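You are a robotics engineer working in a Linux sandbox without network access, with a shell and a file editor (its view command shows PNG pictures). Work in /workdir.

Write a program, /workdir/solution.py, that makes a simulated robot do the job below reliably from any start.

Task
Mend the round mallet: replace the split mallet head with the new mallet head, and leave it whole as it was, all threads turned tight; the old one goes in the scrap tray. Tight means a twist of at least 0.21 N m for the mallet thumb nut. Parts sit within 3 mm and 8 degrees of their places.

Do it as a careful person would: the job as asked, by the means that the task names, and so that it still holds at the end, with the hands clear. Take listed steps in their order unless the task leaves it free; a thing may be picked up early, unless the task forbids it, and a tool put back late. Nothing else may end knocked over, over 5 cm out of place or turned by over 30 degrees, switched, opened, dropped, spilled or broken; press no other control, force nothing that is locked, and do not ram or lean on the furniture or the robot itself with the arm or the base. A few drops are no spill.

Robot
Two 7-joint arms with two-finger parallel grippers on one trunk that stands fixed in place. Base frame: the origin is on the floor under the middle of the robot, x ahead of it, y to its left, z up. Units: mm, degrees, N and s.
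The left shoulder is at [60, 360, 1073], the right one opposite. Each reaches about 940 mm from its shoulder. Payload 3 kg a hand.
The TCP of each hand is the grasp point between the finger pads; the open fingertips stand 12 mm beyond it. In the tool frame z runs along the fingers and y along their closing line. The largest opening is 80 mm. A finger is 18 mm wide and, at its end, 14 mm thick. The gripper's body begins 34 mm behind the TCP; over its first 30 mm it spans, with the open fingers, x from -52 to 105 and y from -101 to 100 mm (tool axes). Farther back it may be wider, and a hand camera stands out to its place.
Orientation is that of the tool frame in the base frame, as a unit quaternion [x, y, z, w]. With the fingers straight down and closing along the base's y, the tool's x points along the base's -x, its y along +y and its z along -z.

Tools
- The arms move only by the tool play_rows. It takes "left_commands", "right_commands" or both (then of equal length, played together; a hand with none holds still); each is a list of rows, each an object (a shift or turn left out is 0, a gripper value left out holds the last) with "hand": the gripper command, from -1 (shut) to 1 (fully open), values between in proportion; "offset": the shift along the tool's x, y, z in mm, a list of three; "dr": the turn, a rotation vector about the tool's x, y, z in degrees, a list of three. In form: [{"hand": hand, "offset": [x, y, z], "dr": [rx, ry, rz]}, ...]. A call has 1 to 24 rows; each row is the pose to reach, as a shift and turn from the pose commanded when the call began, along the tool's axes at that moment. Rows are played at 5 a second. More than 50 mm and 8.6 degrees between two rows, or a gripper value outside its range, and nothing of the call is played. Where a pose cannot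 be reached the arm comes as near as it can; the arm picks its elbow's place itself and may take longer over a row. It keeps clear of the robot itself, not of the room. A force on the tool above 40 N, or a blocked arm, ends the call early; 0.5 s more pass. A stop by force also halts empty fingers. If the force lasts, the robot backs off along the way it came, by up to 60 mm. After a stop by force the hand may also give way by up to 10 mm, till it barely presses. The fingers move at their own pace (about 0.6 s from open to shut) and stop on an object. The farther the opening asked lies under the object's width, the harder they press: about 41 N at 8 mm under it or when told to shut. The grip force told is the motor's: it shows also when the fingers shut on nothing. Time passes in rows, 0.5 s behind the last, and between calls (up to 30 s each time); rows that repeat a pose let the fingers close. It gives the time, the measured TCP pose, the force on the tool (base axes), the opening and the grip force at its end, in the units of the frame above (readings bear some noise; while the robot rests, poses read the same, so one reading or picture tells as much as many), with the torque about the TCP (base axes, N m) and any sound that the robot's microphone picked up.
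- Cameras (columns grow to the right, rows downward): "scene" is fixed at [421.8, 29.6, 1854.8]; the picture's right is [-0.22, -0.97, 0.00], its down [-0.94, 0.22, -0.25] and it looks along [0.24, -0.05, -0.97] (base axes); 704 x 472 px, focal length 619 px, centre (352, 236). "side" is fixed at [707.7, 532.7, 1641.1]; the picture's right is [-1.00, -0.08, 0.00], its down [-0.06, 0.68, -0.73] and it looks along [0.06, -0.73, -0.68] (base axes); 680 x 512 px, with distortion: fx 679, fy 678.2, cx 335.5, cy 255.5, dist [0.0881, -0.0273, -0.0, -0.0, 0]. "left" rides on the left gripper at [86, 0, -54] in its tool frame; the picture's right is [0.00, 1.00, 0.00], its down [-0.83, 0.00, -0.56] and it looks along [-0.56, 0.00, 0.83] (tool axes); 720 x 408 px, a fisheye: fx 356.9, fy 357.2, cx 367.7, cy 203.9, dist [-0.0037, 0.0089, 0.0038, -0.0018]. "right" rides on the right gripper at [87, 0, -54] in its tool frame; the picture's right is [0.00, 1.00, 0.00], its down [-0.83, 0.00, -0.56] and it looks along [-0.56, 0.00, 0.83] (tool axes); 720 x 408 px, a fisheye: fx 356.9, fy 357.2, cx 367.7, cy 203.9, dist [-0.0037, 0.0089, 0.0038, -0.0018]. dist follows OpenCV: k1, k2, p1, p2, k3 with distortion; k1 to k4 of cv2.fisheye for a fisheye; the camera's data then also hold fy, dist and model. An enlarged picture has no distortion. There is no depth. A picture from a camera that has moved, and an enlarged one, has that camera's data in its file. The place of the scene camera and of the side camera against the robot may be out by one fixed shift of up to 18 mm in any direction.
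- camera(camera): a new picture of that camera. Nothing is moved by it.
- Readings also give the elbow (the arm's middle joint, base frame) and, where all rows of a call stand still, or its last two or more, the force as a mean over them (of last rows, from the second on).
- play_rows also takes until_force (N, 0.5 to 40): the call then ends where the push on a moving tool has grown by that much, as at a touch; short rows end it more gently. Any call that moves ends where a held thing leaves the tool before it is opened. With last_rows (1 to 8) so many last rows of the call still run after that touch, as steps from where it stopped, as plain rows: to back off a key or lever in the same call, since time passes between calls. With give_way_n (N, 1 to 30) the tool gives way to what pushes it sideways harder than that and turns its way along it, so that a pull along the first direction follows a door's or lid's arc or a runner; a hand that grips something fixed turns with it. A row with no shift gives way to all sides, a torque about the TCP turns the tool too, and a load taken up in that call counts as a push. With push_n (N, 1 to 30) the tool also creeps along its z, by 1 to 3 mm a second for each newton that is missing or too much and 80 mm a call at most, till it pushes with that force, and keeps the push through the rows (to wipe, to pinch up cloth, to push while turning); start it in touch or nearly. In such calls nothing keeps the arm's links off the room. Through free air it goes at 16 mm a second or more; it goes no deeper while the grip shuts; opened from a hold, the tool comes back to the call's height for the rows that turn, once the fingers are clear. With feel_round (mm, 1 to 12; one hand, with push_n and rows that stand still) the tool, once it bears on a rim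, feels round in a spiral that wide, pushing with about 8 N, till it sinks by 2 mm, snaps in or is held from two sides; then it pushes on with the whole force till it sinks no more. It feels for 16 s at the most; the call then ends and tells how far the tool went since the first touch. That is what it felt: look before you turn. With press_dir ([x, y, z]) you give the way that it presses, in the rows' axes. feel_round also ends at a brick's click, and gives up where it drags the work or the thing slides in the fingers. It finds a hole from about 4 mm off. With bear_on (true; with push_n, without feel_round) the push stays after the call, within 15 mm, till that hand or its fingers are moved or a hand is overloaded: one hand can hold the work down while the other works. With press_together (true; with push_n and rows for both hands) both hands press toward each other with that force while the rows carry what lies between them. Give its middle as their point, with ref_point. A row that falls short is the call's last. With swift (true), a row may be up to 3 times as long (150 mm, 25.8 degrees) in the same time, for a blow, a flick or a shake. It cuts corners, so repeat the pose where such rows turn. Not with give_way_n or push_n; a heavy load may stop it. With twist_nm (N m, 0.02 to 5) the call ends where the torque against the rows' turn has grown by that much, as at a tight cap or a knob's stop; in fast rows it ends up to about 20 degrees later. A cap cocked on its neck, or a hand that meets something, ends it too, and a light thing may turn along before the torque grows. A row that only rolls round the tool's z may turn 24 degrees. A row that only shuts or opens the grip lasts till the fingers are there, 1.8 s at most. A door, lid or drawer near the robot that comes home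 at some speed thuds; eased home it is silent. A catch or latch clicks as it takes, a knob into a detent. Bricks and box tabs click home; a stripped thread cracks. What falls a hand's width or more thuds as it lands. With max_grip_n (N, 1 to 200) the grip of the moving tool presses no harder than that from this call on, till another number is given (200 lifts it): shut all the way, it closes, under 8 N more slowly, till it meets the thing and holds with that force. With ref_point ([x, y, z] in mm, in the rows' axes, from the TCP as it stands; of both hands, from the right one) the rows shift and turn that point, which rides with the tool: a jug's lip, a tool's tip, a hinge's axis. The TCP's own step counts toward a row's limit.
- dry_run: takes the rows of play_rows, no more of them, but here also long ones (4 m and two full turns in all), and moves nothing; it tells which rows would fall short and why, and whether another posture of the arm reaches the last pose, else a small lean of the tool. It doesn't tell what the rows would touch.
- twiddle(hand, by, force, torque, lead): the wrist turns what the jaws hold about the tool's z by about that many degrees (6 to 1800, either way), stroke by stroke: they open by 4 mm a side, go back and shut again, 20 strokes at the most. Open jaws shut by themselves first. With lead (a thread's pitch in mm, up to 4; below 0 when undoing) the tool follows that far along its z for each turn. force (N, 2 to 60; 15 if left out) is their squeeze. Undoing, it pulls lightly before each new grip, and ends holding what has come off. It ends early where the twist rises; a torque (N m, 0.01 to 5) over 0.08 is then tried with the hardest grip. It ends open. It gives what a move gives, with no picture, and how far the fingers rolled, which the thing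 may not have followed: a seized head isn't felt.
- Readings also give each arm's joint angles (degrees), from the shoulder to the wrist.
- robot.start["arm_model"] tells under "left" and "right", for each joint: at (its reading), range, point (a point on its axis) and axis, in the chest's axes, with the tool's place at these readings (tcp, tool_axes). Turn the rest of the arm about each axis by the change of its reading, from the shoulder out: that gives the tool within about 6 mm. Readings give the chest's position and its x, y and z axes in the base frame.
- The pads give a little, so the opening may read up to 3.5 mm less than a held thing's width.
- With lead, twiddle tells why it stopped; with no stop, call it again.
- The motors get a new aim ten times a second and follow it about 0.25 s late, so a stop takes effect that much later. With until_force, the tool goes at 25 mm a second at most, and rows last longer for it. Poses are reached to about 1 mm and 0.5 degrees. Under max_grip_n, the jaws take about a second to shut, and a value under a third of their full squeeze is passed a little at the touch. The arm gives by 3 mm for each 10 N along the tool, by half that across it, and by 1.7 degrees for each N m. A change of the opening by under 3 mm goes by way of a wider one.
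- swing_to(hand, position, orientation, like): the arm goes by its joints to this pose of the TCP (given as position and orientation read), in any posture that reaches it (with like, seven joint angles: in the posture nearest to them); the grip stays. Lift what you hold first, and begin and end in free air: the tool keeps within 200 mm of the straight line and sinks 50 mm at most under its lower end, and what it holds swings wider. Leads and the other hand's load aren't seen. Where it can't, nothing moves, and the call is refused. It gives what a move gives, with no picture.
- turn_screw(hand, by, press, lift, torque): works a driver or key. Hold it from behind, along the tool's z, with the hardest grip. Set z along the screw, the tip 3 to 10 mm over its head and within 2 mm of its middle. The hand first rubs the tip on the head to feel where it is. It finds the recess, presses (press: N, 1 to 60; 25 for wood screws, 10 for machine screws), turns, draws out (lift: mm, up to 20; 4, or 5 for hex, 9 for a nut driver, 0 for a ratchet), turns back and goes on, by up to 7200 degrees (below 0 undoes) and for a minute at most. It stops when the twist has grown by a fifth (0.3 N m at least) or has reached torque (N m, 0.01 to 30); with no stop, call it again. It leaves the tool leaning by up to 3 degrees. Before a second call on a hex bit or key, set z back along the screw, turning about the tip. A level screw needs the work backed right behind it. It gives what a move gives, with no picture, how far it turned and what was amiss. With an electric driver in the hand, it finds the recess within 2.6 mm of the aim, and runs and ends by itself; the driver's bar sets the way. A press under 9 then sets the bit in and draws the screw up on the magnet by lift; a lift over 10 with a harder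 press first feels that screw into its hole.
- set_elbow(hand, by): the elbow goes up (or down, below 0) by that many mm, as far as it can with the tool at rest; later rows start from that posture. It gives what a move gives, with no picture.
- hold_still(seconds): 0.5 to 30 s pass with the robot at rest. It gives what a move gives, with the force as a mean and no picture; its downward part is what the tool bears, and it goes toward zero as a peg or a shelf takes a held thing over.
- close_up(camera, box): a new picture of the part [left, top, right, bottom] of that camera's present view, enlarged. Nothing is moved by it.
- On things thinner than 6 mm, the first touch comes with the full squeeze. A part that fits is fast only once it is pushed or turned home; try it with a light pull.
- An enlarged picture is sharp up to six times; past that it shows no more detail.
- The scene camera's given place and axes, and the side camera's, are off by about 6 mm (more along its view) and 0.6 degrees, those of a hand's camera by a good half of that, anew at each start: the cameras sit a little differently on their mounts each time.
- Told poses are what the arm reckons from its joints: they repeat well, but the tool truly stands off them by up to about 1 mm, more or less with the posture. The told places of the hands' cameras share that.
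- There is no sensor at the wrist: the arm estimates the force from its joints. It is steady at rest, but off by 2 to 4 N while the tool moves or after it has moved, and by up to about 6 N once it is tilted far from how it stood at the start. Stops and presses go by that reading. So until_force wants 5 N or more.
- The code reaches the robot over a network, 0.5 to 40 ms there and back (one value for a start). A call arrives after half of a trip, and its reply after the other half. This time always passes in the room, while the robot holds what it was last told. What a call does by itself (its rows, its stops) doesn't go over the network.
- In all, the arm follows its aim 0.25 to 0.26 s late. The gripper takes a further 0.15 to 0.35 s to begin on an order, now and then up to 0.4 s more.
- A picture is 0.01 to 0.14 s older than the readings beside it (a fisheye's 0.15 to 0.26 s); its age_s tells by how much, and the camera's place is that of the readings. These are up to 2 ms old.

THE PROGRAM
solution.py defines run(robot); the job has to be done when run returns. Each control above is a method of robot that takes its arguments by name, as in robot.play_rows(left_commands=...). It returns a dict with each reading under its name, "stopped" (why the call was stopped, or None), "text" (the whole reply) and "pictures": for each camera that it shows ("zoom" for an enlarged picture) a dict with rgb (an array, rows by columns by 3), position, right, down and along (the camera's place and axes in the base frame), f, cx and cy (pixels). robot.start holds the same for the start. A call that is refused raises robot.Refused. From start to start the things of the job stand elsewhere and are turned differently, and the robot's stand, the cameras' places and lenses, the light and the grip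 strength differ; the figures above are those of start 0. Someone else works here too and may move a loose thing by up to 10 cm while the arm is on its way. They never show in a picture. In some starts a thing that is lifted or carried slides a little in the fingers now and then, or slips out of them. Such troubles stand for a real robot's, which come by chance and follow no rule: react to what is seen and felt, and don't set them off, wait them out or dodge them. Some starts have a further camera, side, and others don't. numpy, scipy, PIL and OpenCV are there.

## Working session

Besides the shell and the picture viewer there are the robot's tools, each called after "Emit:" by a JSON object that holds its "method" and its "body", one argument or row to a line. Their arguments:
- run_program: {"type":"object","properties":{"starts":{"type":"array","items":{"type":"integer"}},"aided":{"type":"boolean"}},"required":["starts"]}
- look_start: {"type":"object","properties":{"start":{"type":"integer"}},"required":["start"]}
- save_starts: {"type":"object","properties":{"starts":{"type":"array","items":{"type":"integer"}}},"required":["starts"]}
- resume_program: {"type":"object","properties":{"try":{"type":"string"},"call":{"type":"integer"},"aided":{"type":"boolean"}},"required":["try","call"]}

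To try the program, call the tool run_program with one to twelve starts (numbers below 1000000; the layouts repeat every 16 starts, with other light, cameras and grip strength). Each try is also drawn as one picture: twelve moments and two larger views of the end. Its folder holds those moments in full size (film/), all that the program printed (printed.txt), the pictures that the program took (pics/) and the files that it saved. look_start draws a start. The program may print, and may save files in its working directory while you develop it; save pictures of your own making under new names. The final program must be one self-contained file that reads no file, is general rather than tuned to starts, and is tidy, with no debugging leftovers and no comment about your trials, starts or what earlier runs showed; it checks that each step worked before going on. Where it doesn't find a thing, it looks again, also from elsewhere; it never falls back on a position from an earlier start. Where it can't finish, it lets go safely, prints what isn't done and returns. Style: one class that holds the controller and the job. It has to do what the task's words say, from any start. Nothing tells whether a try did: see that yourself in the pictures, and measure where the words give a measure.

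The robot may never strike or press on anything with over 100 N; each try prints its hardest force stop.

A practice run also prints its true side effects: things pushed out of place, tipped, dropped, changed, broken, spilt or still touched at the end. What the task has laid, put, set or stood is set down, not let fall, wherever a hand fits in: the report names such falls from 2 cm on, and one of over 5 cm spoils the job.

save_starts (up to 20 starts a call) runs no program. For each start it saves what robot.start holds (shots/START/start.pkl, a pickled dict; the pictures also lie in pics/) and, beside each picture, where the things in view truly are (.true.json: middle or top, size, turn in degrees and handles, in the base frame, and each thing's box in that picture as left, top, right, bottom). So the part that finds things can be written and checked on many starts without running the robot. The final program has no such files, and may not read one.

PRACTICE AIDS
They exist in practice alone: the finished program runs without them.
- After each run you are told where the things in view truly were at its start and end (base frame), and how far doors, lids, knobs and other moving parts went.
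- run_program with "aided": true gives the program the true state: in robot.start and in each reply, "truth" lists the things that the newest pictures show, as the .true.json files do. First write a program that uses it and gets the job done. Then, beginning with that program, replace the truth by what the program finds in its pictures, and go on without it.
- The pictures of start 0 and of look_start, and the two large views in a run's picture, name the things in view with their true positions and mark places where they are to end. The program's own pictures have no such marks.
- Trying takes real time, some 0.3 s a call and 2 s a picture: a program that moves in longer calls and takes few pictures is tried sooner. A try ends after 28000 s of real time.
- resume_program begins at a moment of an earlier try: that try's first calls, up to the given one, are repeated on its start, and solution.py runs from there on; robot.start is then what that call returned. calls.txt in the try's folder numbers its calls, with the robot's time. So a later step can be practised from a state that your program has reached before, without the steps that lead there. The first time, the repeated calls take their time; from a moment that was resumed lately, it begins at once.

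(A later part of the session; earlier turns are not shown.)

```bash
cd /workdir && sed -n '421,$p' src/b_job.py; cat src/z_trace.py
```

```text
    def plan(self, part, foot, goal):
        """The hand, and its axes, that can best take a part from here and also bring it to its goal."""
        places, best = self.places(part, goal), (np.inf, None, None)
        for lean in (0, -8, 8, -15, 15, -22, 22, -30, 30):
            upright = rotation([0, -lean, 0]) @ -UP
            for hand in SENSE:
                cost = 0.8 * abs(lean) + 6 * (hand != self.hand) + 6 * (hand not in self.calibrated)
                taking, _, axes = self.stance(hand, part, upright, [(cost, foot)], best[0])
                if axes is not None:
                    bringing, place, _ = self.stance(hand, part, upright, places, best[0] - taking)
                    if place is not None:
                        best = (taking + bringing, hand, axes)
            if goal == "bench" and best[1]:
                break
        if best[1] is None:
            raise RuntimeError(f"no arm can bring the {part} to the {goal}")
        return best[1:]

    @staticmethod
    def grasp_point(part, foot, upright):
        """The TCP that leaves the lowest corner of the fingertips just clear of what is under them."""
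        return foot + (GRIP[part][0] + 1.5 - FINGERTIP * upright[2] + 9 * abs(upright[0])) * UP

    # Handling the parts

    def approach(self, part, goal):
        """Bring an open hand over a part and look at it; gives its foot."""
        for _ in range(4):
            mounted = part in self.mounted
            foot = self.collar + (SEAT[part] + self.raised) * UP if mounted else self.loose[part]
            hand, axes = self.plan(part, foot, goal)
            self.use(hand)
            tcp = self.grasp_point(part, foot, UP @ axes)
            self.travel(tcp, axes, within=2, opening=GRIP[part][1] + 18)
            if mounted:
                if not self.see_top(part):
                    break
                return self.collar + (SEAT[part] + self.raised) * UP
            if not self.look_round():
                self.go(self.grasp_point(part, self.loose[part], UP @ axes) + 42 * UP, axes, within=2)
                if self.see_loose(hand, part, self.loose[part]):
                    return self.loose[part]
                self.rise()
                if not self.look_round():
                    break
        raise RuntimeError(f"the {part} is not where it was")

    def pick(self, part, goal):
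        foot = self.approach(part, goal)
        axes = self.pose()[1]
        tcp = self.grasp_point(part, foot, UP @ axes)
        self.go(tcp + 20 * UP if part in self.loose else np.append(tcp[:2], self.collar[2] + 116), axes)
        if self.feel_down(tcp, axes, force=8, gently=0):
            raise RuntimeError(f"the fingers met something on their way to the {part}")
        self.go(tcp, axes)
        self.grip(0)
        self.take_up(part, foot)
        self.rise()

    def take_up(self, part, foot):
        """Note that the shut fingers hold a part whose foot is here."""
        if not self.holds(part):
            raise RuntimeError(f"the fingers did not get the {part}")
        tcp, axes = self.pose()
        self.load = (part, (foot - tcp) @ axes, UP @ axes)
        self.loose.pop(part, None)
        if part in self.mounted:
            self.mounted.remove(part)
            self.raised = 0.0

    def holding_at(self, foot):
        """The pose near the present one that has the load upright with its foot here."""
        axes = self.pose()[1]
        axes = turn_between(axes @ self.load[2], UP) @ axes
        return foot - axes @ self.load[1], axes

    def carry(self, goal):
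        """Bring the load over the best place at its goal; gives that place."""
        part, foot, upright = self.load
        for _ in range(4):
            _, place, axes = self.stance(self.hand, part, upright, self.places(part, goal))
            if place is None:
                raise RuntimeError(f"the {part} cannot be brought to the {goal}")
            self.travel(place - axes @ foot, axes, within=2)
            if goal == "mallet":
                return place
            if not self.look_round():
                return place if goal == "bench" else min(
                    (spot for _, spot in self.places(part, goal)), key=lambda spot: apart(spot, place))
        raise RuntimeError("things do not stay in their places")

    def let_go(self):
        part, self.load = self.load[0], None
        self.grip(GRIP[part][1] + 18)

    def set_down(self, goal):
        """Stand the load on the bench or in the tray."""
        part, place = self.load[0], self.carry(goal)
        self.go(*self.holding_at(place + 45 * UP), within=2)
        self.see_load(self.picture(self.hand, column(place + 42 * UP, RADIUS[part] + 10, HEIGHT[part] + 6)))
        self.go(*self.holding_at(place + 35 * UP), within=1)
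        tcp, axes = self.holding_at(place)
        if not self.feel_down(tcp - 6 * UP, axes, gently=11) or self.pose()[0][2] > tcp[2] + 8:
            raise RuntimeError(f"the {part} does not come to stand in its place")
        self.let_go()
        self.loose[part] = place
        self.go(self.pose()[0] + 42 * UP, within=2, step=20)
        if not self.see_loose(self.hand, part, place) or goal == "tray" and not self.in_tray(self.loose[part]):
            raise RuntimeError(f"the {part} does not stand where it was put")

    def slide_on(self):
        """Slide the load down the handle: to its seat, or the nut to where the thread begins."""
        part = self.load[0]
        self.carry("mallet")
        for _ in range(3):
            pic = self.mallet_picture()
            self.see_load(pic)
            if (self.pose()[1] @ self.load[2])[2] > np.cos(np.radians(1.2)):
                break
            self.go(*self.holding_at(self.collar + (HEIGHT["handle"] + 24) * UP))
        if part != "new head":
            self.collar = self.see_mallet(pic)
        lift = THREAD if part == "nut" else 0.0
        tcp, axes = self.holding_at(self.collar + (SEAT[part] + lift) * UP)
        self.go(*self.holding_at(self.collar + (HEIGHT["handle"] + 5) * UP), within=0.2)
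        self.feel_down(tcp - 3 * UP, axes, gently=7)
        if self.pose()[0][2] > tcp[2] + 3:
            raise RuntimeError(f"the {part} catches on its way down")
        self.let_go()
        self.mounted.append(part)
        self.raised = lift
        self.rise()
        if not self.see_top(part) or abs(self.raised - lift) > 2:
            raise RuntimeError(f"the {part} does not sit as it should")

    def recover(self, part):
        """After a step that failed: get clear, and find the part again unless it is still held."""
        if self.load and self.holds():
            return self.rise()
        self.load = None
        if self.hand:
            self.grip(min(80, max(GRIP[part][1] + 18, self.reading("gripper_width"))))
            self.rise()
        if part in self.mounted or self.hand and apart(self.pose()[0], self.collar) < 60:
            self.over_mallet()
            if self.see_top(part, range(0, HEIGHT["handle"] - SEAT[part] + 4, 5)):
                return
        if part in self.mounted:
            self.mounted.remove(part)
            self.raised = 0.0
        self.loose.pop(part, None)
        self.survey(part)

    def transfer(self, part, goal):
        """Bring a part to the bench, the tray or the mallet, trying again after a mishap."""
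        for _ in range(6):
            try:
                if not self.load:
                    self.pick(part, goal)
                return self.slide_on() if goal == "mallet" else self.set_down(goal)
            except RuntimeError as mishap:
                print(f"Trying again: {mishap}.")
                self.recover(part)
        raise RuntimeError(f"the {part} could not be brought to the {goal}")

    # The thread

    def face_nut(self):
        self.over_mallet()
        if not self.see_top("nut"):
            raise RuntimeError("the nut is not seen on the mallet")

    def grasp_nut(self):
        """Put the open fingers round the nut, with the tool on the mallet's axis."""
        tcp = self.grasp_point("nut", self.collar + (SEAT["nut"] + self.raised) * UP, -UP)
        axes = tool_axes(bearing_of(-self.pose()[1][:, 0]))
        if self.pose()[0][2] > tcp[2] + 10:
            self.go(tcp + 20 * UP, axes)
            if self.feel_down(tcp, axes, force=8, gently=0):
                raise RuntimeError("the fingers met something on their way to the nut")
        self.go(tcp, axes, within=0.5)

    def stroke(self, way, **options):
        """Take a new hold and turn the nut as far as the wrist goes: way 1 tightens, -1 undoes."""
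        begin, end = ROLL_RANGE[::way * SENSE[self.hand]]
        self.roll(self.roll_to(begin), opening=40)
        self.grasp_nut()
        angle = self.roll_to(end)
        stopped = self.roll(angle, opening=0, press=1.2 if way > 0 else 0, **options)
        if not self.holds("nut"):
            raise RuntimeError("the fingers do not hold the nut")
        self.raised = np.clip(self.raised - (angle - self.roll_to(end)) / 360 * PITCH, 0, THREAD)
        return stopped

    def unscrew(self):
        """Turn the nut off its thread; ends holding it."""
        self.face_nut()
        needed = int((THREAD - self.raised) / PITCH * 360 / np.ptp(ROLL_RANGE)) + 1
        for count in range(1, needed + 8):
            self.stroke(-1)
            if count < needed:
                continue
            tcp, axes = self.pose()
            self.follow([(tcp + 5 * UP, axes)], step=2.5)
            collar = self.see_mallet(self.mallet_picture(), self.mounted[:-1], shift=(1, 1, 4))
            if collar[2] < self.collar[2] + 1.5:
                return self.take_up("nut", self.collar + (SEAT["nut"] + THREAD + 5) * UP)
            self.follow([(tcp, axes)], step=2.5)
        raise RuntimeError("the nut does not come off")

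    def bears_twist(self):
        """Take a new hold and turn slowly; gives whether the twist rises to that of a tight nut."""
        self.roll(self.roll_to(np.mean(ROLL_RANGE)), opening=40)
        self.grasp_nut()
        self.grip(0)
        return bool(self.roll(33, step=1.5, twist_nm=TIGHT_TWIST))

    def tighten(self):
        """Run the nut down and turn it tight; gives whether it then sits on the washer."""
        self.face_nut()
        tight = False
        for _ in range(14):
            if self.stroke(1, twist_nm=RUN_DOWN_TWIST) and self.bears_twist():
                tight = True
                break
        self.grip(48)
        self.rise()
        return self.see_top("nut", range(0, 10, 3)) and abs(self.raised) < 1.2 and tight

    # The job

    def find_things(self):
        for hand in SENSE:
            self.switch_to(hand)
        for pic in self.views():
            self.collar = self.spot_mallet(pic, self.shoulder["left"][2] + np.arange(-260, 40, 30))
            if self.collar is not None:
                break
        else:
            raise RuntimeError("the mallet is nowhere to be seen")
        first_sight = self.collar
        self.use()
        if pic["camera"] == "scene":
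            self.offset["scene"] = self.collar - first_sight
        self.park()
        scene = self.picture("scene")
        covered = self.map_bench(scene)
        self.survey("tray", "new head")
        self.map_clutter(scene, covered)

    def mend(self):
        self.find_things()
        self.unscrew()
        for part in ("nut", "washer", "hoop"):
            self.transfer(part, "bench")
        self.transfer("split head", "tray")
        for part in ("new head", "hoop", "washer", "nut"):
            self.transfer(part, "mallet")
        if not self.tighten():
            raise RuntimeError("the nut is not tight on its seat")
        self.park()


def run(robot):
    job = MalletRepair(robot)
    try:
        job.mend()
        print("Done: the mallet has its new head and a tight nut, and the split head is in the tray.")
    except (RuntimeError, robot.Refused) as trouble:
        print(f"Not done: {trouble}.")


# ---- development trace
import time as _time, functools as _ft
_log = open("trace.txt", "w"); _n = [0]; _job = [None]; _depth = [0]
np.set_printoptions(precision=1, suppress=True, linewidth=250)
def _p(*a):
    print("%6.1f" % _job[0].state["time_s"], " " * _depth[0], *a, file=_log, flush=True)
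def _s(v):
    if isinstance(v, dict): return "pic"
    if isinstance(v, np.ndarray): return str(v) if v.size < 4 else ("yaw%.0f/lean%.1f" % (bearing_of(-v[:, 0]), np.degrees(np.arccos(min(1, -v[2, 2])))) if v.shape == (3, 3) else "arr")
    if isinstance(v, (tuple, list)): return "(" + ",".join(_s(x) for x in v[:4]) + ")"
    return "%.2f" % v if isinstance(v, float) else str(v)
_fit = fit
def fit(pic, shape, foot, axis=UP, shift=3.0, tilt=0.0):
    f, a, e = _fit(pic, shape, foot, axis, shift, tilt)
    _p("fit#%d" % pic["n"], len(shape), f, "d", f - foot, *(("tilt", np.degrees(a[:2])) if tilt else ()), "e%.2f" % e)
    im = pic.setdefault("draw", pic["rgb"][:, :, ::-1].copy()); A = turn_between(UP, a)
    for u in project(pic, f + outline(shape, (pic["position"] - f) @ A)[0][:, 2] @ A.T):
        if np.abs(u).max() < 5000: cv2.circle(im, (int(u[0]), int(u[1])), 2, (0, 255, 0), -1)
    cv2.imwrite("f%03d.jpg" % pic["n"], im, [1, 80])
    return f, a, e
def _wrap(name):
    old = getattr(MalletRepair, name)
    def new(self, *a, **k):
        _job[0] = self; _p(">", name, *map(_s, a)); _depth[0] += 1; t = _time.process_time()
        try: r = old(self, *a, **k)
        except Exception as e:
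            _p("!!", name, repr(e)); raise
        finally: _depth[0] -= 1
        if r is not None: _p("<", name, _s(r), *(["cpu%.1f" % (_time.process_time() - t)] if _time.process_time() - t > 1 else []))
        return r
    setattr(MalletRepair, name, new)
for _m in "calibrate spot_mallet see_top look_round plan pick carry set_down slide_on recover transfer unscrew tighten bears_twist survey feel_down".split(): _wrap(_m)
_play = MalletRepair.play
def _play2(self, rows, opening=None, **k):
    _job[0] = self; r = _play(self, rows, opening, **k); st = self.state; h = self.hand
    extra = [l[:140] for l in st["text"].split("\n") if not l.startswith(("left", "right", "chest", "time_s"))]
    if k or r or extra or len(rows) == 1 and opening is not None:
        _p(" play", h[0], len(rows), k or "", np.array(st[h + "_position"]), "F", np.array(st[h + "_force"]), "Tz", st[h + "_torque"][2], "w", st[h + "_gripper_width"], "g", st[h + "_finger_force"], "q7", st[h + "_joint angles"][6], extra or "")
    return r
MalletRepair.play = _play2
class _Spy:
    def __init__(s, r): s.r = r; s.truth = None; s.calls = 0
    def __getattr__(s, n):
        f = getattr(s.r, n)
        if n not in ("camera", "close_up", "play_rows"): return f
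        def g(**k):
            rep = f(**k); s.calls += 1
            if n != "play_rows": s.truth = rep.get("truth")
            return rep
        return g
_pic = MalletRepair.picture
def _pic2(self, camera, around=None):
    _job[0] = self; p = _pic(self, camera, around); _n[0] += 1; p["n"] = _n[0]
    T = [(t["name"][:3] + t["name"].split()[-1][:3], t["centre"][:2], t["foot_top_z"][0], *([t["tilt"]] if t["tilt"] else [])) for t in self.robot.truth or [] if any(w in t["name"] for w in ("head", "hoop", "washer", "nut", "handle")) and "foot_top_z" in t]
    _p("pic#%d" % _n[0], "call", self.robot.calls, camera, "zoom" if around is not None else "wide", str(T).replace(".0", "").replace("'", "").replace(", ", ",") if T and around is not None else "")
    if around is None: cv2.imwrite("f%03d.jpg" % _n[0], p["rgb"][:, :, ::-1], [1, 85])
    return p
MalletRepair.picture = _pic2
_run = run
def run(robot):
    try: _run(_Spy(robot))
    except Exception as e:
        import traceback; traceback.print_exc(file=_log); print("CRASH", repr(e))
    j = _job[0]
    _p("END", {k: v for k, v in j.offset.items()}, j.collar, j.loose, j.tray)
```

```bash
cd /workdir && ls runs | tail -8 && grep -n "slide_on" runs/009_start14/trace.txt | head -20 && awk '/> transfer washer mallet/,0' runs/009_start14/trace.txt | cut -c1-260 | head -130
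```

```text
008_start0
008_start14
008_start16
008_start2
009_start0
009_start14
009_start16
009_start2
160: 243.4   > slide_on
188: 278.8   > slide_on
217: 307.1   > slide_on
226: 313.0    !! slide_on RuntimeError('the washer catches on its way down')
228: 314.2   > slide_on
237: 319.3    !! slide_on RuntimeError('the washer catches on its way down')
239: 320.4   > slide_on
268: 345.6   > slide_on
278: 352.0    !! slide_on RuntimeError('the nut catches on its way down')
280: 353.2   > slide_on
 291.0  > transfer washer mallet
 291.0   > pick washer mallet
 291.0    > plan washer [801.  364.9 849.2] mallet
 291.0    < plan (left,yaw2/lean0.0)
 294.0    > look_round
 294.0     pic#37 call 195 left wide 
 294.0    < look_round False
 296.5    pic#38 call 197 left zoom [(newhea,[615,120],966),(brahoo,[616,120],1024),(crowas,[802,364],850),(malnut,[750,263],850),(splhea,[835,6],854),(hanbru,[980,500],850),(malhan,[615,120],858)]
 296.5    fit#38 1 [801.9 364.3 852. ] d [ 0.8 -0.6  2.7] e0.50
 297.6    > feel_down [801.9 364.3 865.9] yaw2/lean0.1
 299.3      play l 6 {'until_force': 11} [802.1 364.  866. ] F [-2.4  1.1 -1.7] Tz -0.07 w 60.1 g 0.0 q7 -20.7 
 299.3    < feel_down False
 303.7     play l 1  [802.3 363.8 866. ] F [-1.7  0.3 -1.1] Tz -0.17 w 41.4 g 40.6 q7 -20.7 
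 307.1   > slide_on
 307.1    > carry mallet
 309.6    < carry [ 616.4  120.9 1038.9]
 309.6    pic#39 call 206 left zoom [(newhea,[615,120],966),(brahoo,[616,120],1024),(crowas,[616,120],1096),(malnut,[750,263],850),(splhea,[835,6],854),(malhan,[615,120],858)]
 309.6    fit#39 1 [ 616.   121.1 1097.1] d [-0.  -0.3  0.1] tilt [-0.8  0.3] e0.68
 309.6    fit#39 3 [616.5 120.2 966.9] d [ 0.1 -0.7 -0. ] e0.63
 311.8    > feel_down [ 616.8  119.7 1049.7] yaw-21/lean0.8
 313.0      play l 7 {'until_force': 9.0} [ 617.6  119.8 1080.1] F [-1.5 -0.7  0.1] Tz 0.03 w 41.4 g 41.3 q7 -18.2 ["stopped in row 3 (left hand): the force on the tool changed by as much as was asked; the commanded pose now lies on the row's line, as far a"]
 313.0    < feel_down True
 313.0    !! slide_on RuntimeError('the washer catches on its way down')
 313.0   > recover washer
 314.2   > slide_on
 314.2    > carry mallet
 315.1    < carry [ 616.5  120.2 1038.9]
 315.1    pic#40 call 212 left zoom [(newhea,[615,120],966),(brahoo,[616,120],1024),(crowas,[617,119],1096,1),(malnut,[750,263],850),(splhea,[835,6],854),(malhan,[615,120],858)]
 315.1    fit#40 1 [ 616.4  119.4 1097.6] d [-0.4 -0.2  0.3] tilt [ 0.7 -0.4] e0.68
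 315.1    fit#40 3 [616.3 120.5 966.8] d [-0.2  0.4 -0.1] e0.64
 318.2    > feel_down [ 616.8  120.4 1049.4] yaw-21/lean0.3
 319.3      play l 7 {'until_force': 9.0} [ 617.5  120.2 1080. ] F [-1.   2.1 -1.3] Tz 0.11 w 41.4 g 40.9 q7 -18.3 ["stopped in row 3 (left hand): the force on the tool changed by as much as was asked; the commanded pose now lies on the row's line, as far a"]
 319.3    < feel_down True
 319.3    !! slide_on RuntimeError('the washer catches on its way down')
 319.3   > recover washer
 320.4   > slide_on
 320.4    > carry mallet
 321.4    < carry [ 616.3  120.5 1038.8]
 321.4    pic#41 call 219 left zoom [(newhea,[615,120],966),(brahoo,[616,120],1024),(crowas,[617,120],1096,1),(malnut,[750,263],850),(splhea,[835,6],854),(malhan,[615,120],858)]
 321.4    fit#41 1 [ 616.8  120.9 1097.2] d [ 0.2  0.3 -0.3] tilt [0.4 0.2] e0.67
 321.4    fit#41 3 [616.4 120.9 966.7] d [ 0.1  0.4 -0. ] e0.63
 323.5    > feel_down [ 616.7  120.5 1049.6] yaw-21/lean0.8
 325.5      play l 7 {'until_force': 9.0} [ 617.3  120.3 1056.3] F [-1.8  1.8 -2. ] Tz 0.03 w 41.4 g 40.6 q7 -19.3 
 327.4      play l 6 {'until_force': 6.0} [ 616.9  120.4 1053.3] F [-3.  -0.2 -0.6] Tz 0.08 w 41.4 g 41.1 q7 -19.6 ["stopped in row 6 (left hand): the force on the tool changed by as much as was asked; the commanded pose now lies on the row's line, as far a"]
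 327.4    < feel_down True
 328.5     play l 1  [ 617.   120.4 1053.3] F [-2.8 -0.5 -1. ] Tz 0.07 w 60.4 g 0.0 q7 -19.6 
 329.9    > see_top washer
 329.9     pic#42 call 226 left zoom [(newhea,[615,120],966),(brahoo,[616,120],1024),(crowas,[616,120],1038),(malnut,[750,263],850),(splhea,[835,6],854),(malhan,[615,120],858)]
 329.9     fit#42 1 [ 615.8  120.7 1039.5] d [-0.6 -0.2  0.7] e0.63
 329.9     fit#42 4 [616.3 120.7 967. ] d [-0.1 -0.2  0.3] e0.55
 329.9    < see_top True
 329.9  > transfer nut mallet
 329.9   > pick nut mallet
 329.9    > plan nut [749.8 264.7 849.3] mallet
 329.9    < plan (left,yaw-21/lean0.0)
 332.1    > look_round
 332.1     pic#43 call 228 left wide 
 332.1    < look_round False
 334.5    pic#44 call 230 left zoom [(newhea,[615,120],966),(brahoo,[616,120],1024),(crowas,[616,120],1038),(malnut,[750,263],850),(splhea,[835,6],854),(malhan,[615,120],858),(hanbru,[980,500],850)]
 334.5    fit#44 1 [750.2 264.2 851.8] d [ 0.4 -0.5  2.5] e0.65
 336.6    > feel_down [750.2 264.2 865.7] yaw-21/lean0.2
 338.1      play l 5 {'until_force': 11} [749.8 263.8 866.2] F [-2.  -0.4  0.3] Tz -0.14 w 48.4 g 0.0 q7 -38.6 
 338.1    < feel_down False
 342.2     play l 1  [749.9 263.8 865.6] F [-1.4 -0.3 -1.7] Tz 0.11 w 28.8 g 41.3 q7 -38.6 
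 345.6   > slide_on
 345.6    > carry mallet
 347.5    < carry [ 616.3  120.7 1051. ]
 347.5    pic#45 call 240 left zoom [(newhea,[615,120],966),(brahoo,[616,120],1024),(crowas,[616,120],1038),(malnut,[617,119],1096,1),(splhea,[835,6],854),(malhan,[615,120],858)]
 347.5    fit#45 1 [ 617.3  119.7 1097.5] d [ 0.3 -0.3  0. ] tilt [-0.5 -0.3] e0.75
 347.5    fit#45 4 [616.2 120.1 967. ] d [-0.  -0.6 -0. ] e0.61
 349.7    > feel_down [ 615.8  120.1 1069.8] yaw-21/lean0.2
 350.8      play l 3 {'until_force': 9.0} [ 616.3  120.3 1080.1] F [-1.3  0.2  5. ] Tz 0.01 w 28.8 g 40.9 q7 -17.9 
 352.0      play l 8 {'until_force': 6.0} [ 616.8  120.2 1079.8] F [-1.8  1.3  1.4] Tz 0.17 w 28.8 g 41.1 q7 -17.9 ["stopped in row 3 (left hand): the force on the tool changed by as much as was asked; the commanded pose now lies on the row's line, as far a"]
 352.0    < feel_down True
 352.0    !! slide_on RuntimeError('the nut catches on its way down')
 352.0   > recover nut
 353.2   > slide_on
 353.2    > carry mallet
 354.1    < carry [ 616.2  120.1 1051. ]
 354.1    pic#46 call 247 left zoom [(newhea,[615,120],966),(brahoo,[616,120],1024),(crowas,[616,120],1038),(malnut,[616,119],1097),(splhea,[835,6],854),(malhan,[615,120],858)]
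 354.1    fit#46 1 [ 616.   120.5 1098.1] d [-0.1  0.  -0. ] tilt [ 0.  -0.3] e0.75
 354.1    fit#46 4 [616.2 120.8 967.2] d [-0.   0.7  0.2] e0.61
 357.2    > feel_down [ 615.8  120.7 1070.1] yaw-22/lean0.2
 358.3      play l 3 {'until_force': 9.0} [ 615.9  120.8 1077.6] F [-3.8  0.4 -1.4] Tz -0.01 w 28.8 g 40.6 q7 -18.4 
 360.2      play l 6 {'until_force': 6.0} [ 615.5  121.1 1072.5] F [-1.9  1.2  0.4] Tz 0.03 w 28.8 g 40.3 q7 -18.7 ["stopped in row 6 (left hand): the force on the tool changed by as much as was asked; the commanded pose now lies on the row's line, as far a"]
 360.2    < feel_down True
 361.3     play l 1  [ 615.5  121.1 1072.5] F [-1.4  0.5  0.4] Tz -0.02 w 47.9 g 0.0 q7 -18.7 
 362.5    > see_top nut
 362.5     pic#47 call 255 left zoom [(newhea,[615,120],966),(brahoo,[616,120],1024),(crowas,[616,120],1038),(malnut,[615,120],1057),(splhea,[835,6],854),(malhan,[615,120],858)]
 362.5     fit#47 1 [ 615.2  121.5 1058.6] d [-1.   0.6 -0.7] e0.71
 362.5     fit#47 4 [616.6 121.2 966.6] d [ 0.4  0.4 -0.6] e0.51
 362.5    < see_top True
 362.5  > tighten
 363.7   > see_top nut
 363.7    pic#48 call 257 left zoom [(newhea,[615,120],966),(brahoo,[616,120],1024),(crowas,[616,120],1038),(malnut,[615,120],1057),(splhea,[835,6],854),(malhan,[615,120],858)]
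 363.7    fit#48 1 [ 615.   121.3 1058.8] d [-1.6  0.1  0.2] e0.68
 363.7    fit#48 4 [616.5 120.9 966.4] d [-0.1 -0.3 -0.2] e0.50
 363.7   < see_top True
 366.8   > feel_down [ 616.5  120.9 1072.7] yaw96/lean0.0
 368.5     play l 6 {'until_force': 11} [ 616.2  121.  1072.7] F [-1.3  0.4  0.1] Tz -0.02 w 39.8 g 0.1 q7 87.4 
 368.5   < feel_down False
 373.2    play l 14 {'twist_nm': 0.25} [ 616.2  120.6 1072. ] F [-2.1  0.9 -0.7] Tz 0.15 w 28.6 g 40.8 q7 -165.1 
 382.0    play l 14 {'twist_nm': 0.25} [ 616.   121.2 1070.7] F [-2.1 -0.1  2.7] Tz 0.19 w 28.8 g 41.1 q7 -166.8 
 391.9    play l 14 {'twist_nm': 0.25} [ 616.1  121.2 1069.7] F [-3.2 -0.7 -0.6] Tz 0.01 w 28.8 g 40.7 q7 -165.8 
 401.8    play l 14 {'twist_nm': 0.25} [ 616.4  120.8 1069.5] F [-3.4 -1.9  0.7] Tz -0.07 w 28.9 g 40.3 q7 -165.8 
 410.0    play l 14 {'twist_nm': 0.25} [ 616.8  120.4 1068.1] F [-2.8 -0.5 -0.5] Tz 0.05 w 29.1 g 40.8 q7 -166.4 
 420.1    play l 14 {'twist_nm': 0.25} [ 616.2  121.3 1067. ] F [-2.2  0.5 -0.9] Tz -0.11 w 29.1 g 41.2 q7 -166.4 
 429.2    play l 14 {'twist_nm': 0.25} [ 616.8  120.9 1066.3] F [-3.   0.9  1. ] Tz 0.19 w 28.9 g 40.8 q7 -166.1 
 439.5    play l 14 {'twist_nm': 0.25} [ 616.6  121.1 1066. ] F [-2.8  0.  -0.5] Tz 0.06 w 28.9 g 41.2 q7 -165.6 
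 447.7    play l 14 {'twist_nm': 0.25} [ 616.8  121.1 1065.2] F [-4.4 -1.9 -1.6] Tz -0.22 w 28.8 g 40.5 q7 38.0 ['stopped in row 6 (left hand): the torque grew by the amount asked; the commanded pose is now the measured one']
 447.7   > bears_twist
 453.6     play l 1  [ 616.9  120.4 1066.2] F [-2.6 -0.1 -0.8] Tz -0.1 w 28.9 g 40.7 q7 -35.5 
 455.3     play l 23 {'twist_nm': 0.32} [ 616.9  120.1 1066.2] F [-1.7 -0.8  0.5] Tz 0.08 w 28.9 g 41.1 q7 -40.2 ['stopped in row 6 (left hand): the torque grew by the amount asked; the commanded pose is now the measured one']
 455.3   < bears_twist True
 456.4    play l 1  [ 616.9  120.1 1066.2] F [-1.5  0.   1. ] Tz 0.09 w 48.0 g 0.0 q7 -40.2 
 457.8   > see_top nut range(0, 10, 3)
 457.8    pic#49 call 305 left zoom [(newhea,[615,120],966),(brahoo,[616,120],1024),(crowas,[616,120],1038),(malnut,[615,120],1050),(splhea,[835,6],854),(malhan,[615,120],858)]
 457.8    fit#49 1 [ 615.2  121.1 1051.1] d [-1.3  0.2  0.7] e0.68
 457.8    fit#49 1 [ 615.2  121.2 1051.2] d [-1.4  0.3 -2.2] e0.68
 457.8    fit#49 1 [ 615.1  121.2 1051.3] d [-1.4  0.3 -5.1] e0.68
 457.8    fit#49 1 [ 617.   119.8 1059. ] d [ 0.5 -1.1 -0.4] e0.20
 457.8    fit#49 5 [616.3 120.6 966.4] d [-0.2 -0.3 -0. ] e0.53
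 457.8   < see_top True
 457.8  < tighten True
 461.7  END {'scene': array([0.2, 0.4, 1.5]), 'right': array([0., 0., 0.]), 'left': array([1.4, 0.8, 2.5]), 'side': array([0., 0., 0.])} [616.3 120.6 966.4] {'split head': array([835.3,   7.2, 851.8])} (array([835. ,   0. , 849.1]), 90)
```

```bash
cd /workdir && sed -n 215,306p runs/009_start14/calls.txt | cut -c1-330
```

```text
215 318.2 s play_rows
216 319.3 s play_rows
217 320.4 s play_rows
218 321.4 s play_rows
219 321.4 s close_up
220 322.6 s play_rows
221 323.5 s play_rows
222 325.5 s play_rows
223 327.4 s play_rows
224 328.5 s play_rows
225 329.9 s play_rows
226 329.9 s close_up
227 332.1 s play_rows
228 332.2 s camera
229 334.5 s play_rows
230 334.6 s close_up
231 335.6 s play_rows
232 336.6 s play_rows
233 338.1 s play_rows
234 339.0 s play_rows
235 340.0 s play_rows
236 340.9 s play_rows
237 342.2 s play_rows
238 345.6 s play_rows
239 347.5 s play_rows
240 347.6 s close_up
241 348.7 s play_rows
242 349.7 s play_rows
243 350.8 s play_rows
244 352.0 s play_rows
245 353.2 s play_rows
246 354.1 s play_rows
247 354.2 s close_up
248 355.3 s play_rows
249 356.3 s play_rows
250 357.2 s play_rows
251 358.3 s play_rows
252 360.2 s play_rows
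253 361.3 s play_rows
254 362.5 s play_rows
255 362.5 s close_up
256 363.7 s play_rows
257 363.7 s close_up
258 365.9 s play_rows
259 366.8 s play_rows
260 368.5 s play_rows
261 369.5 s play_rows
262 373.2 s play_rows
263 376.6 s play_rows
264 377.5 s play_rows
265 378.4 s play_rows
266 382.0 s play_rows
267 385.5 s play_rows
268 386.4 s play_rows
269 387.4 s play_rows
270 391.9 s play_rows
271 395.3 s play_rows
272 396.2 s play_rows
273 397.1 s play_rows
274 398.1 s play_rows
275 401.8 s play_rows
276 405.4 s play_rows
277 406.3 s play_rows
278 410.0 s play_rows
279 413.6 s play_rows
280 414.5 s play_rows
281 415.4 s play_rows
282 416.4 s play_rows
283 420.1 s play_rows
284 423.8 s play_rows
285 424.7 s play_rows
286 429.2 s play_rows
287 432.9 s play_rows
288 433.9 s play_rows
289 434.8 s play_rows
290 435.8 s play_rows
291 439.5 s play_rows
292 442.8 s play_rows
293 443.8 s play_rows
294 444.7 s play_rows
295 445.6 s play_rows
296 447.7 s play_rows
297 449.6 s play_rows
298 450.5 s play_rows
299 451.5 s play_rows
300 452.4 s play_rows
301 453.6 s play_rows
302 455.3 s play_rows
303 456.4 s play_rows
304 457.8 s play_rows
305 457.8 s close_up
306 461.7 s play_rows
```

```bash
cd /workdir && sed -n 205,212p runs/009_start14/calls.txt && cat > solution.py <<'EOF'
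import numpy as np
from scipy.spatial.transform import Rotation
def run(robot):
    st = robot.start
    def show(tag, r):
        extra = [l[:400] for l in r["text"].split("\n") if not l.startswith(("left", "right", "chest", "time_s"))]
        print(tag, r["time_s"], r["left_position"], "F", r["left_force"], "w", r["left_gripper_width"], r["stopped"], extra)
    def move(d, n=1, **k):
        nonlocal st
        A = Rotation.from_quat(st["left_orientation"]).as_matrix()
        rows = [{"offset": (np.array(d) * (i + 1) / n @ A).tolist()} for i in range(n)]
        st = robot.play_rows(left_commands=rows + rows[-1:], **k); show("move%s" % (d,), st)
    def truth():
        T = robot.camera(camera="left").get("truth") or []
        print([(t["name"], t["centre"], t["tilt"]) for t in T if "washer" in t["name"] or "handle" in t["name"]])
    show("start", st)
    for off in ([0, 0, 0], [1.5, 0, 0], [0, -2.5, 0]):
        if any(off):
            move([0, 0, 1086 - st["left_position"][2]], 6)
            move(off)
            move([0, 0, -10], 6, until_force=6)
        st = robot.play_rows(left_commands=[{}] * 2, push_n=6, feel_round=3); show("feel", st)
        truth()
EOF
```

```text
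205 309.6 s play_rows
206 309.7 s close_up
207 310.9 s play_rows
208 311.8 s play_rows
209 313.0 s play_rows
210 314.2 s play_rows
211 315.1 s play_rows
212 315.1 s close_up
```

Emit:
{"method": "resume_program", "body": {
  "try": "009_start14",
  "call": 209,
  "aided": true
}}

```text
start 14: the program ran to its end; ended at 373 s after 12 calls; force stops 0; side effects: mallet ring is still touched; picture: runs/010_start14/film.png
truly, at the start (base frame, mm): new mallet head middle [626.0, -2.0, 886.0], turned 23.0 degrees; brass hoop middle [615.0, 120.0, 1031.0], turned -90.0 degrees; crown washer middle [615.0, 120.0, 1044.0], turned -90.0 degrees; mallet thumb nut middle [615.0, 120.0, 1057.0], turned -90.0 degrees; split mallet head middle [615.0, 120.0, 1002.0], turned -90.0 degrees; mallet scrap top [830.0, -3.0, 854.0], turned -90.0 degrees; mallet handle middle [615.0, 120.0, 961.0], turned -90.0 degrees
truly, at the end (base frame, mm): new mallet head middle [615.0, 119.0, 1002.0], turned -148.0 degrees; brass hoop middle [616.0, 118.0, 1031.0], turned -89.0 degrees; crown washer middle [618.0, 110.0, 1071.0], turned -88.0 degrees; mallet thumb nut middle [750.0, 263.0, 857.0], turned -123.0 degrees; split mallet head middle [835.0, 6.0, 890.0], turned -74.0 degrees; mallet scrap top [830.0, -3.0, 854.0], turned -90.0 degrees; mallet handle middle [615.0, 119.0, 962.0], turned -90.0 degrees; scrap tray middle [830.0, -3.0, 865.0], turned -90.0 degrees; leaflet middle [1024.0, 147.0, 965.0], turned -87.0 degrees
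start 313.0 [617.6, 119.8, 1080.2] F [-1.5, -0.7, 0.1] w 41.4 stopped in row 3 (left hand): the force on the tool changed by as much as was asked; the commanded pose now lies on the row's line, as far along as the tool got ["stopped in row 3 (left hand): the force on the tool changed by as much as was asked; the commanded pose now lies on the row's line, as far along as the tool got"]
feel 329.9 [618.2, 117.8, 1080.1] F [-2.2, 0.3, 4.5] w 41.4 None ['the left tool went since the first touch: [0.8, -2.0, 0.1]']
[('crown washer', [618.0, 117.0, 1071.0], 2), ('mallet handle', [615.0, 119.0, 962.0], 0)]
move[0, 0, 5.900000000000091] 331.9 [618.0, 117.9, 1083.0] F [-1.5, -0.8, -2.1] w 41.4 None []
move[1.5, 0, 0] 332.9 [618.9, 117.0, 1083.6] F [-2.5, 0.1, -1.4] w 41.4 None []
move[0, 0, -10] 334.6 [619.2, 117.3, 1080.2] F [-1.8, 0.1, -0.7] w 41.4 stopped in row 6 (left hand): the force on the tool changed by as much as was asked; the commanded pose now lies on the row's line, as far along as the tool got ["stopped in row 6 (left hand): the force on the tool changed by as much as was asked; the commanded pose now lies on the row's line, as far along as the tool got"]
feel 351.7 [619.1, 114.7, 1080.1] F [-0.9, 1.6, 6.1] w 41.4 None ['the left tool went since the first touch: [-0.4, -2.5, 0.0]']
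[('crown washer', [619.0, 114.0, 1071.0], 2), ('mallet handle', [615.0, 119.0, 962.0], 1)]
move[0, 0, 5.900000000000091] 353.7 [618.3, 114.9, 1083.1] F [-2.9, 0.0, -1.8] w 41.4 None []
move[0, -2.5, 0] 354.6 [618.6, 112.6, 1082.9] F [-1.6, -0.3, -1.1] w 41.4 None []
move[0, 0, -10] 356.2 [619.3, 112.4, 1079.9] F [-1.9, -0.7, -0.3] w 41.4 stopped in row 5 (left hand): the force on the tool changed by as much as was asked; the commanded pose now lies on the row's line, as far along as the tool got ["stopped in row 5 (left hand): the force on the tool changed by as much as was asked; the commanded pose now lies on the row's line, as far along as the tool got"]
feel 373.2 [618.6, 110.8, 1080.2] F [-0.8, 1.5, 3.7] w 41.4 None ['the left tool went since the first touch: [0.1, -2.3, 0.0]']
[('crown washer', [618.0, 111.0, 1071.0], 2), ('mallet handle', [615.0, 119.0, 962.0], 0)]
```

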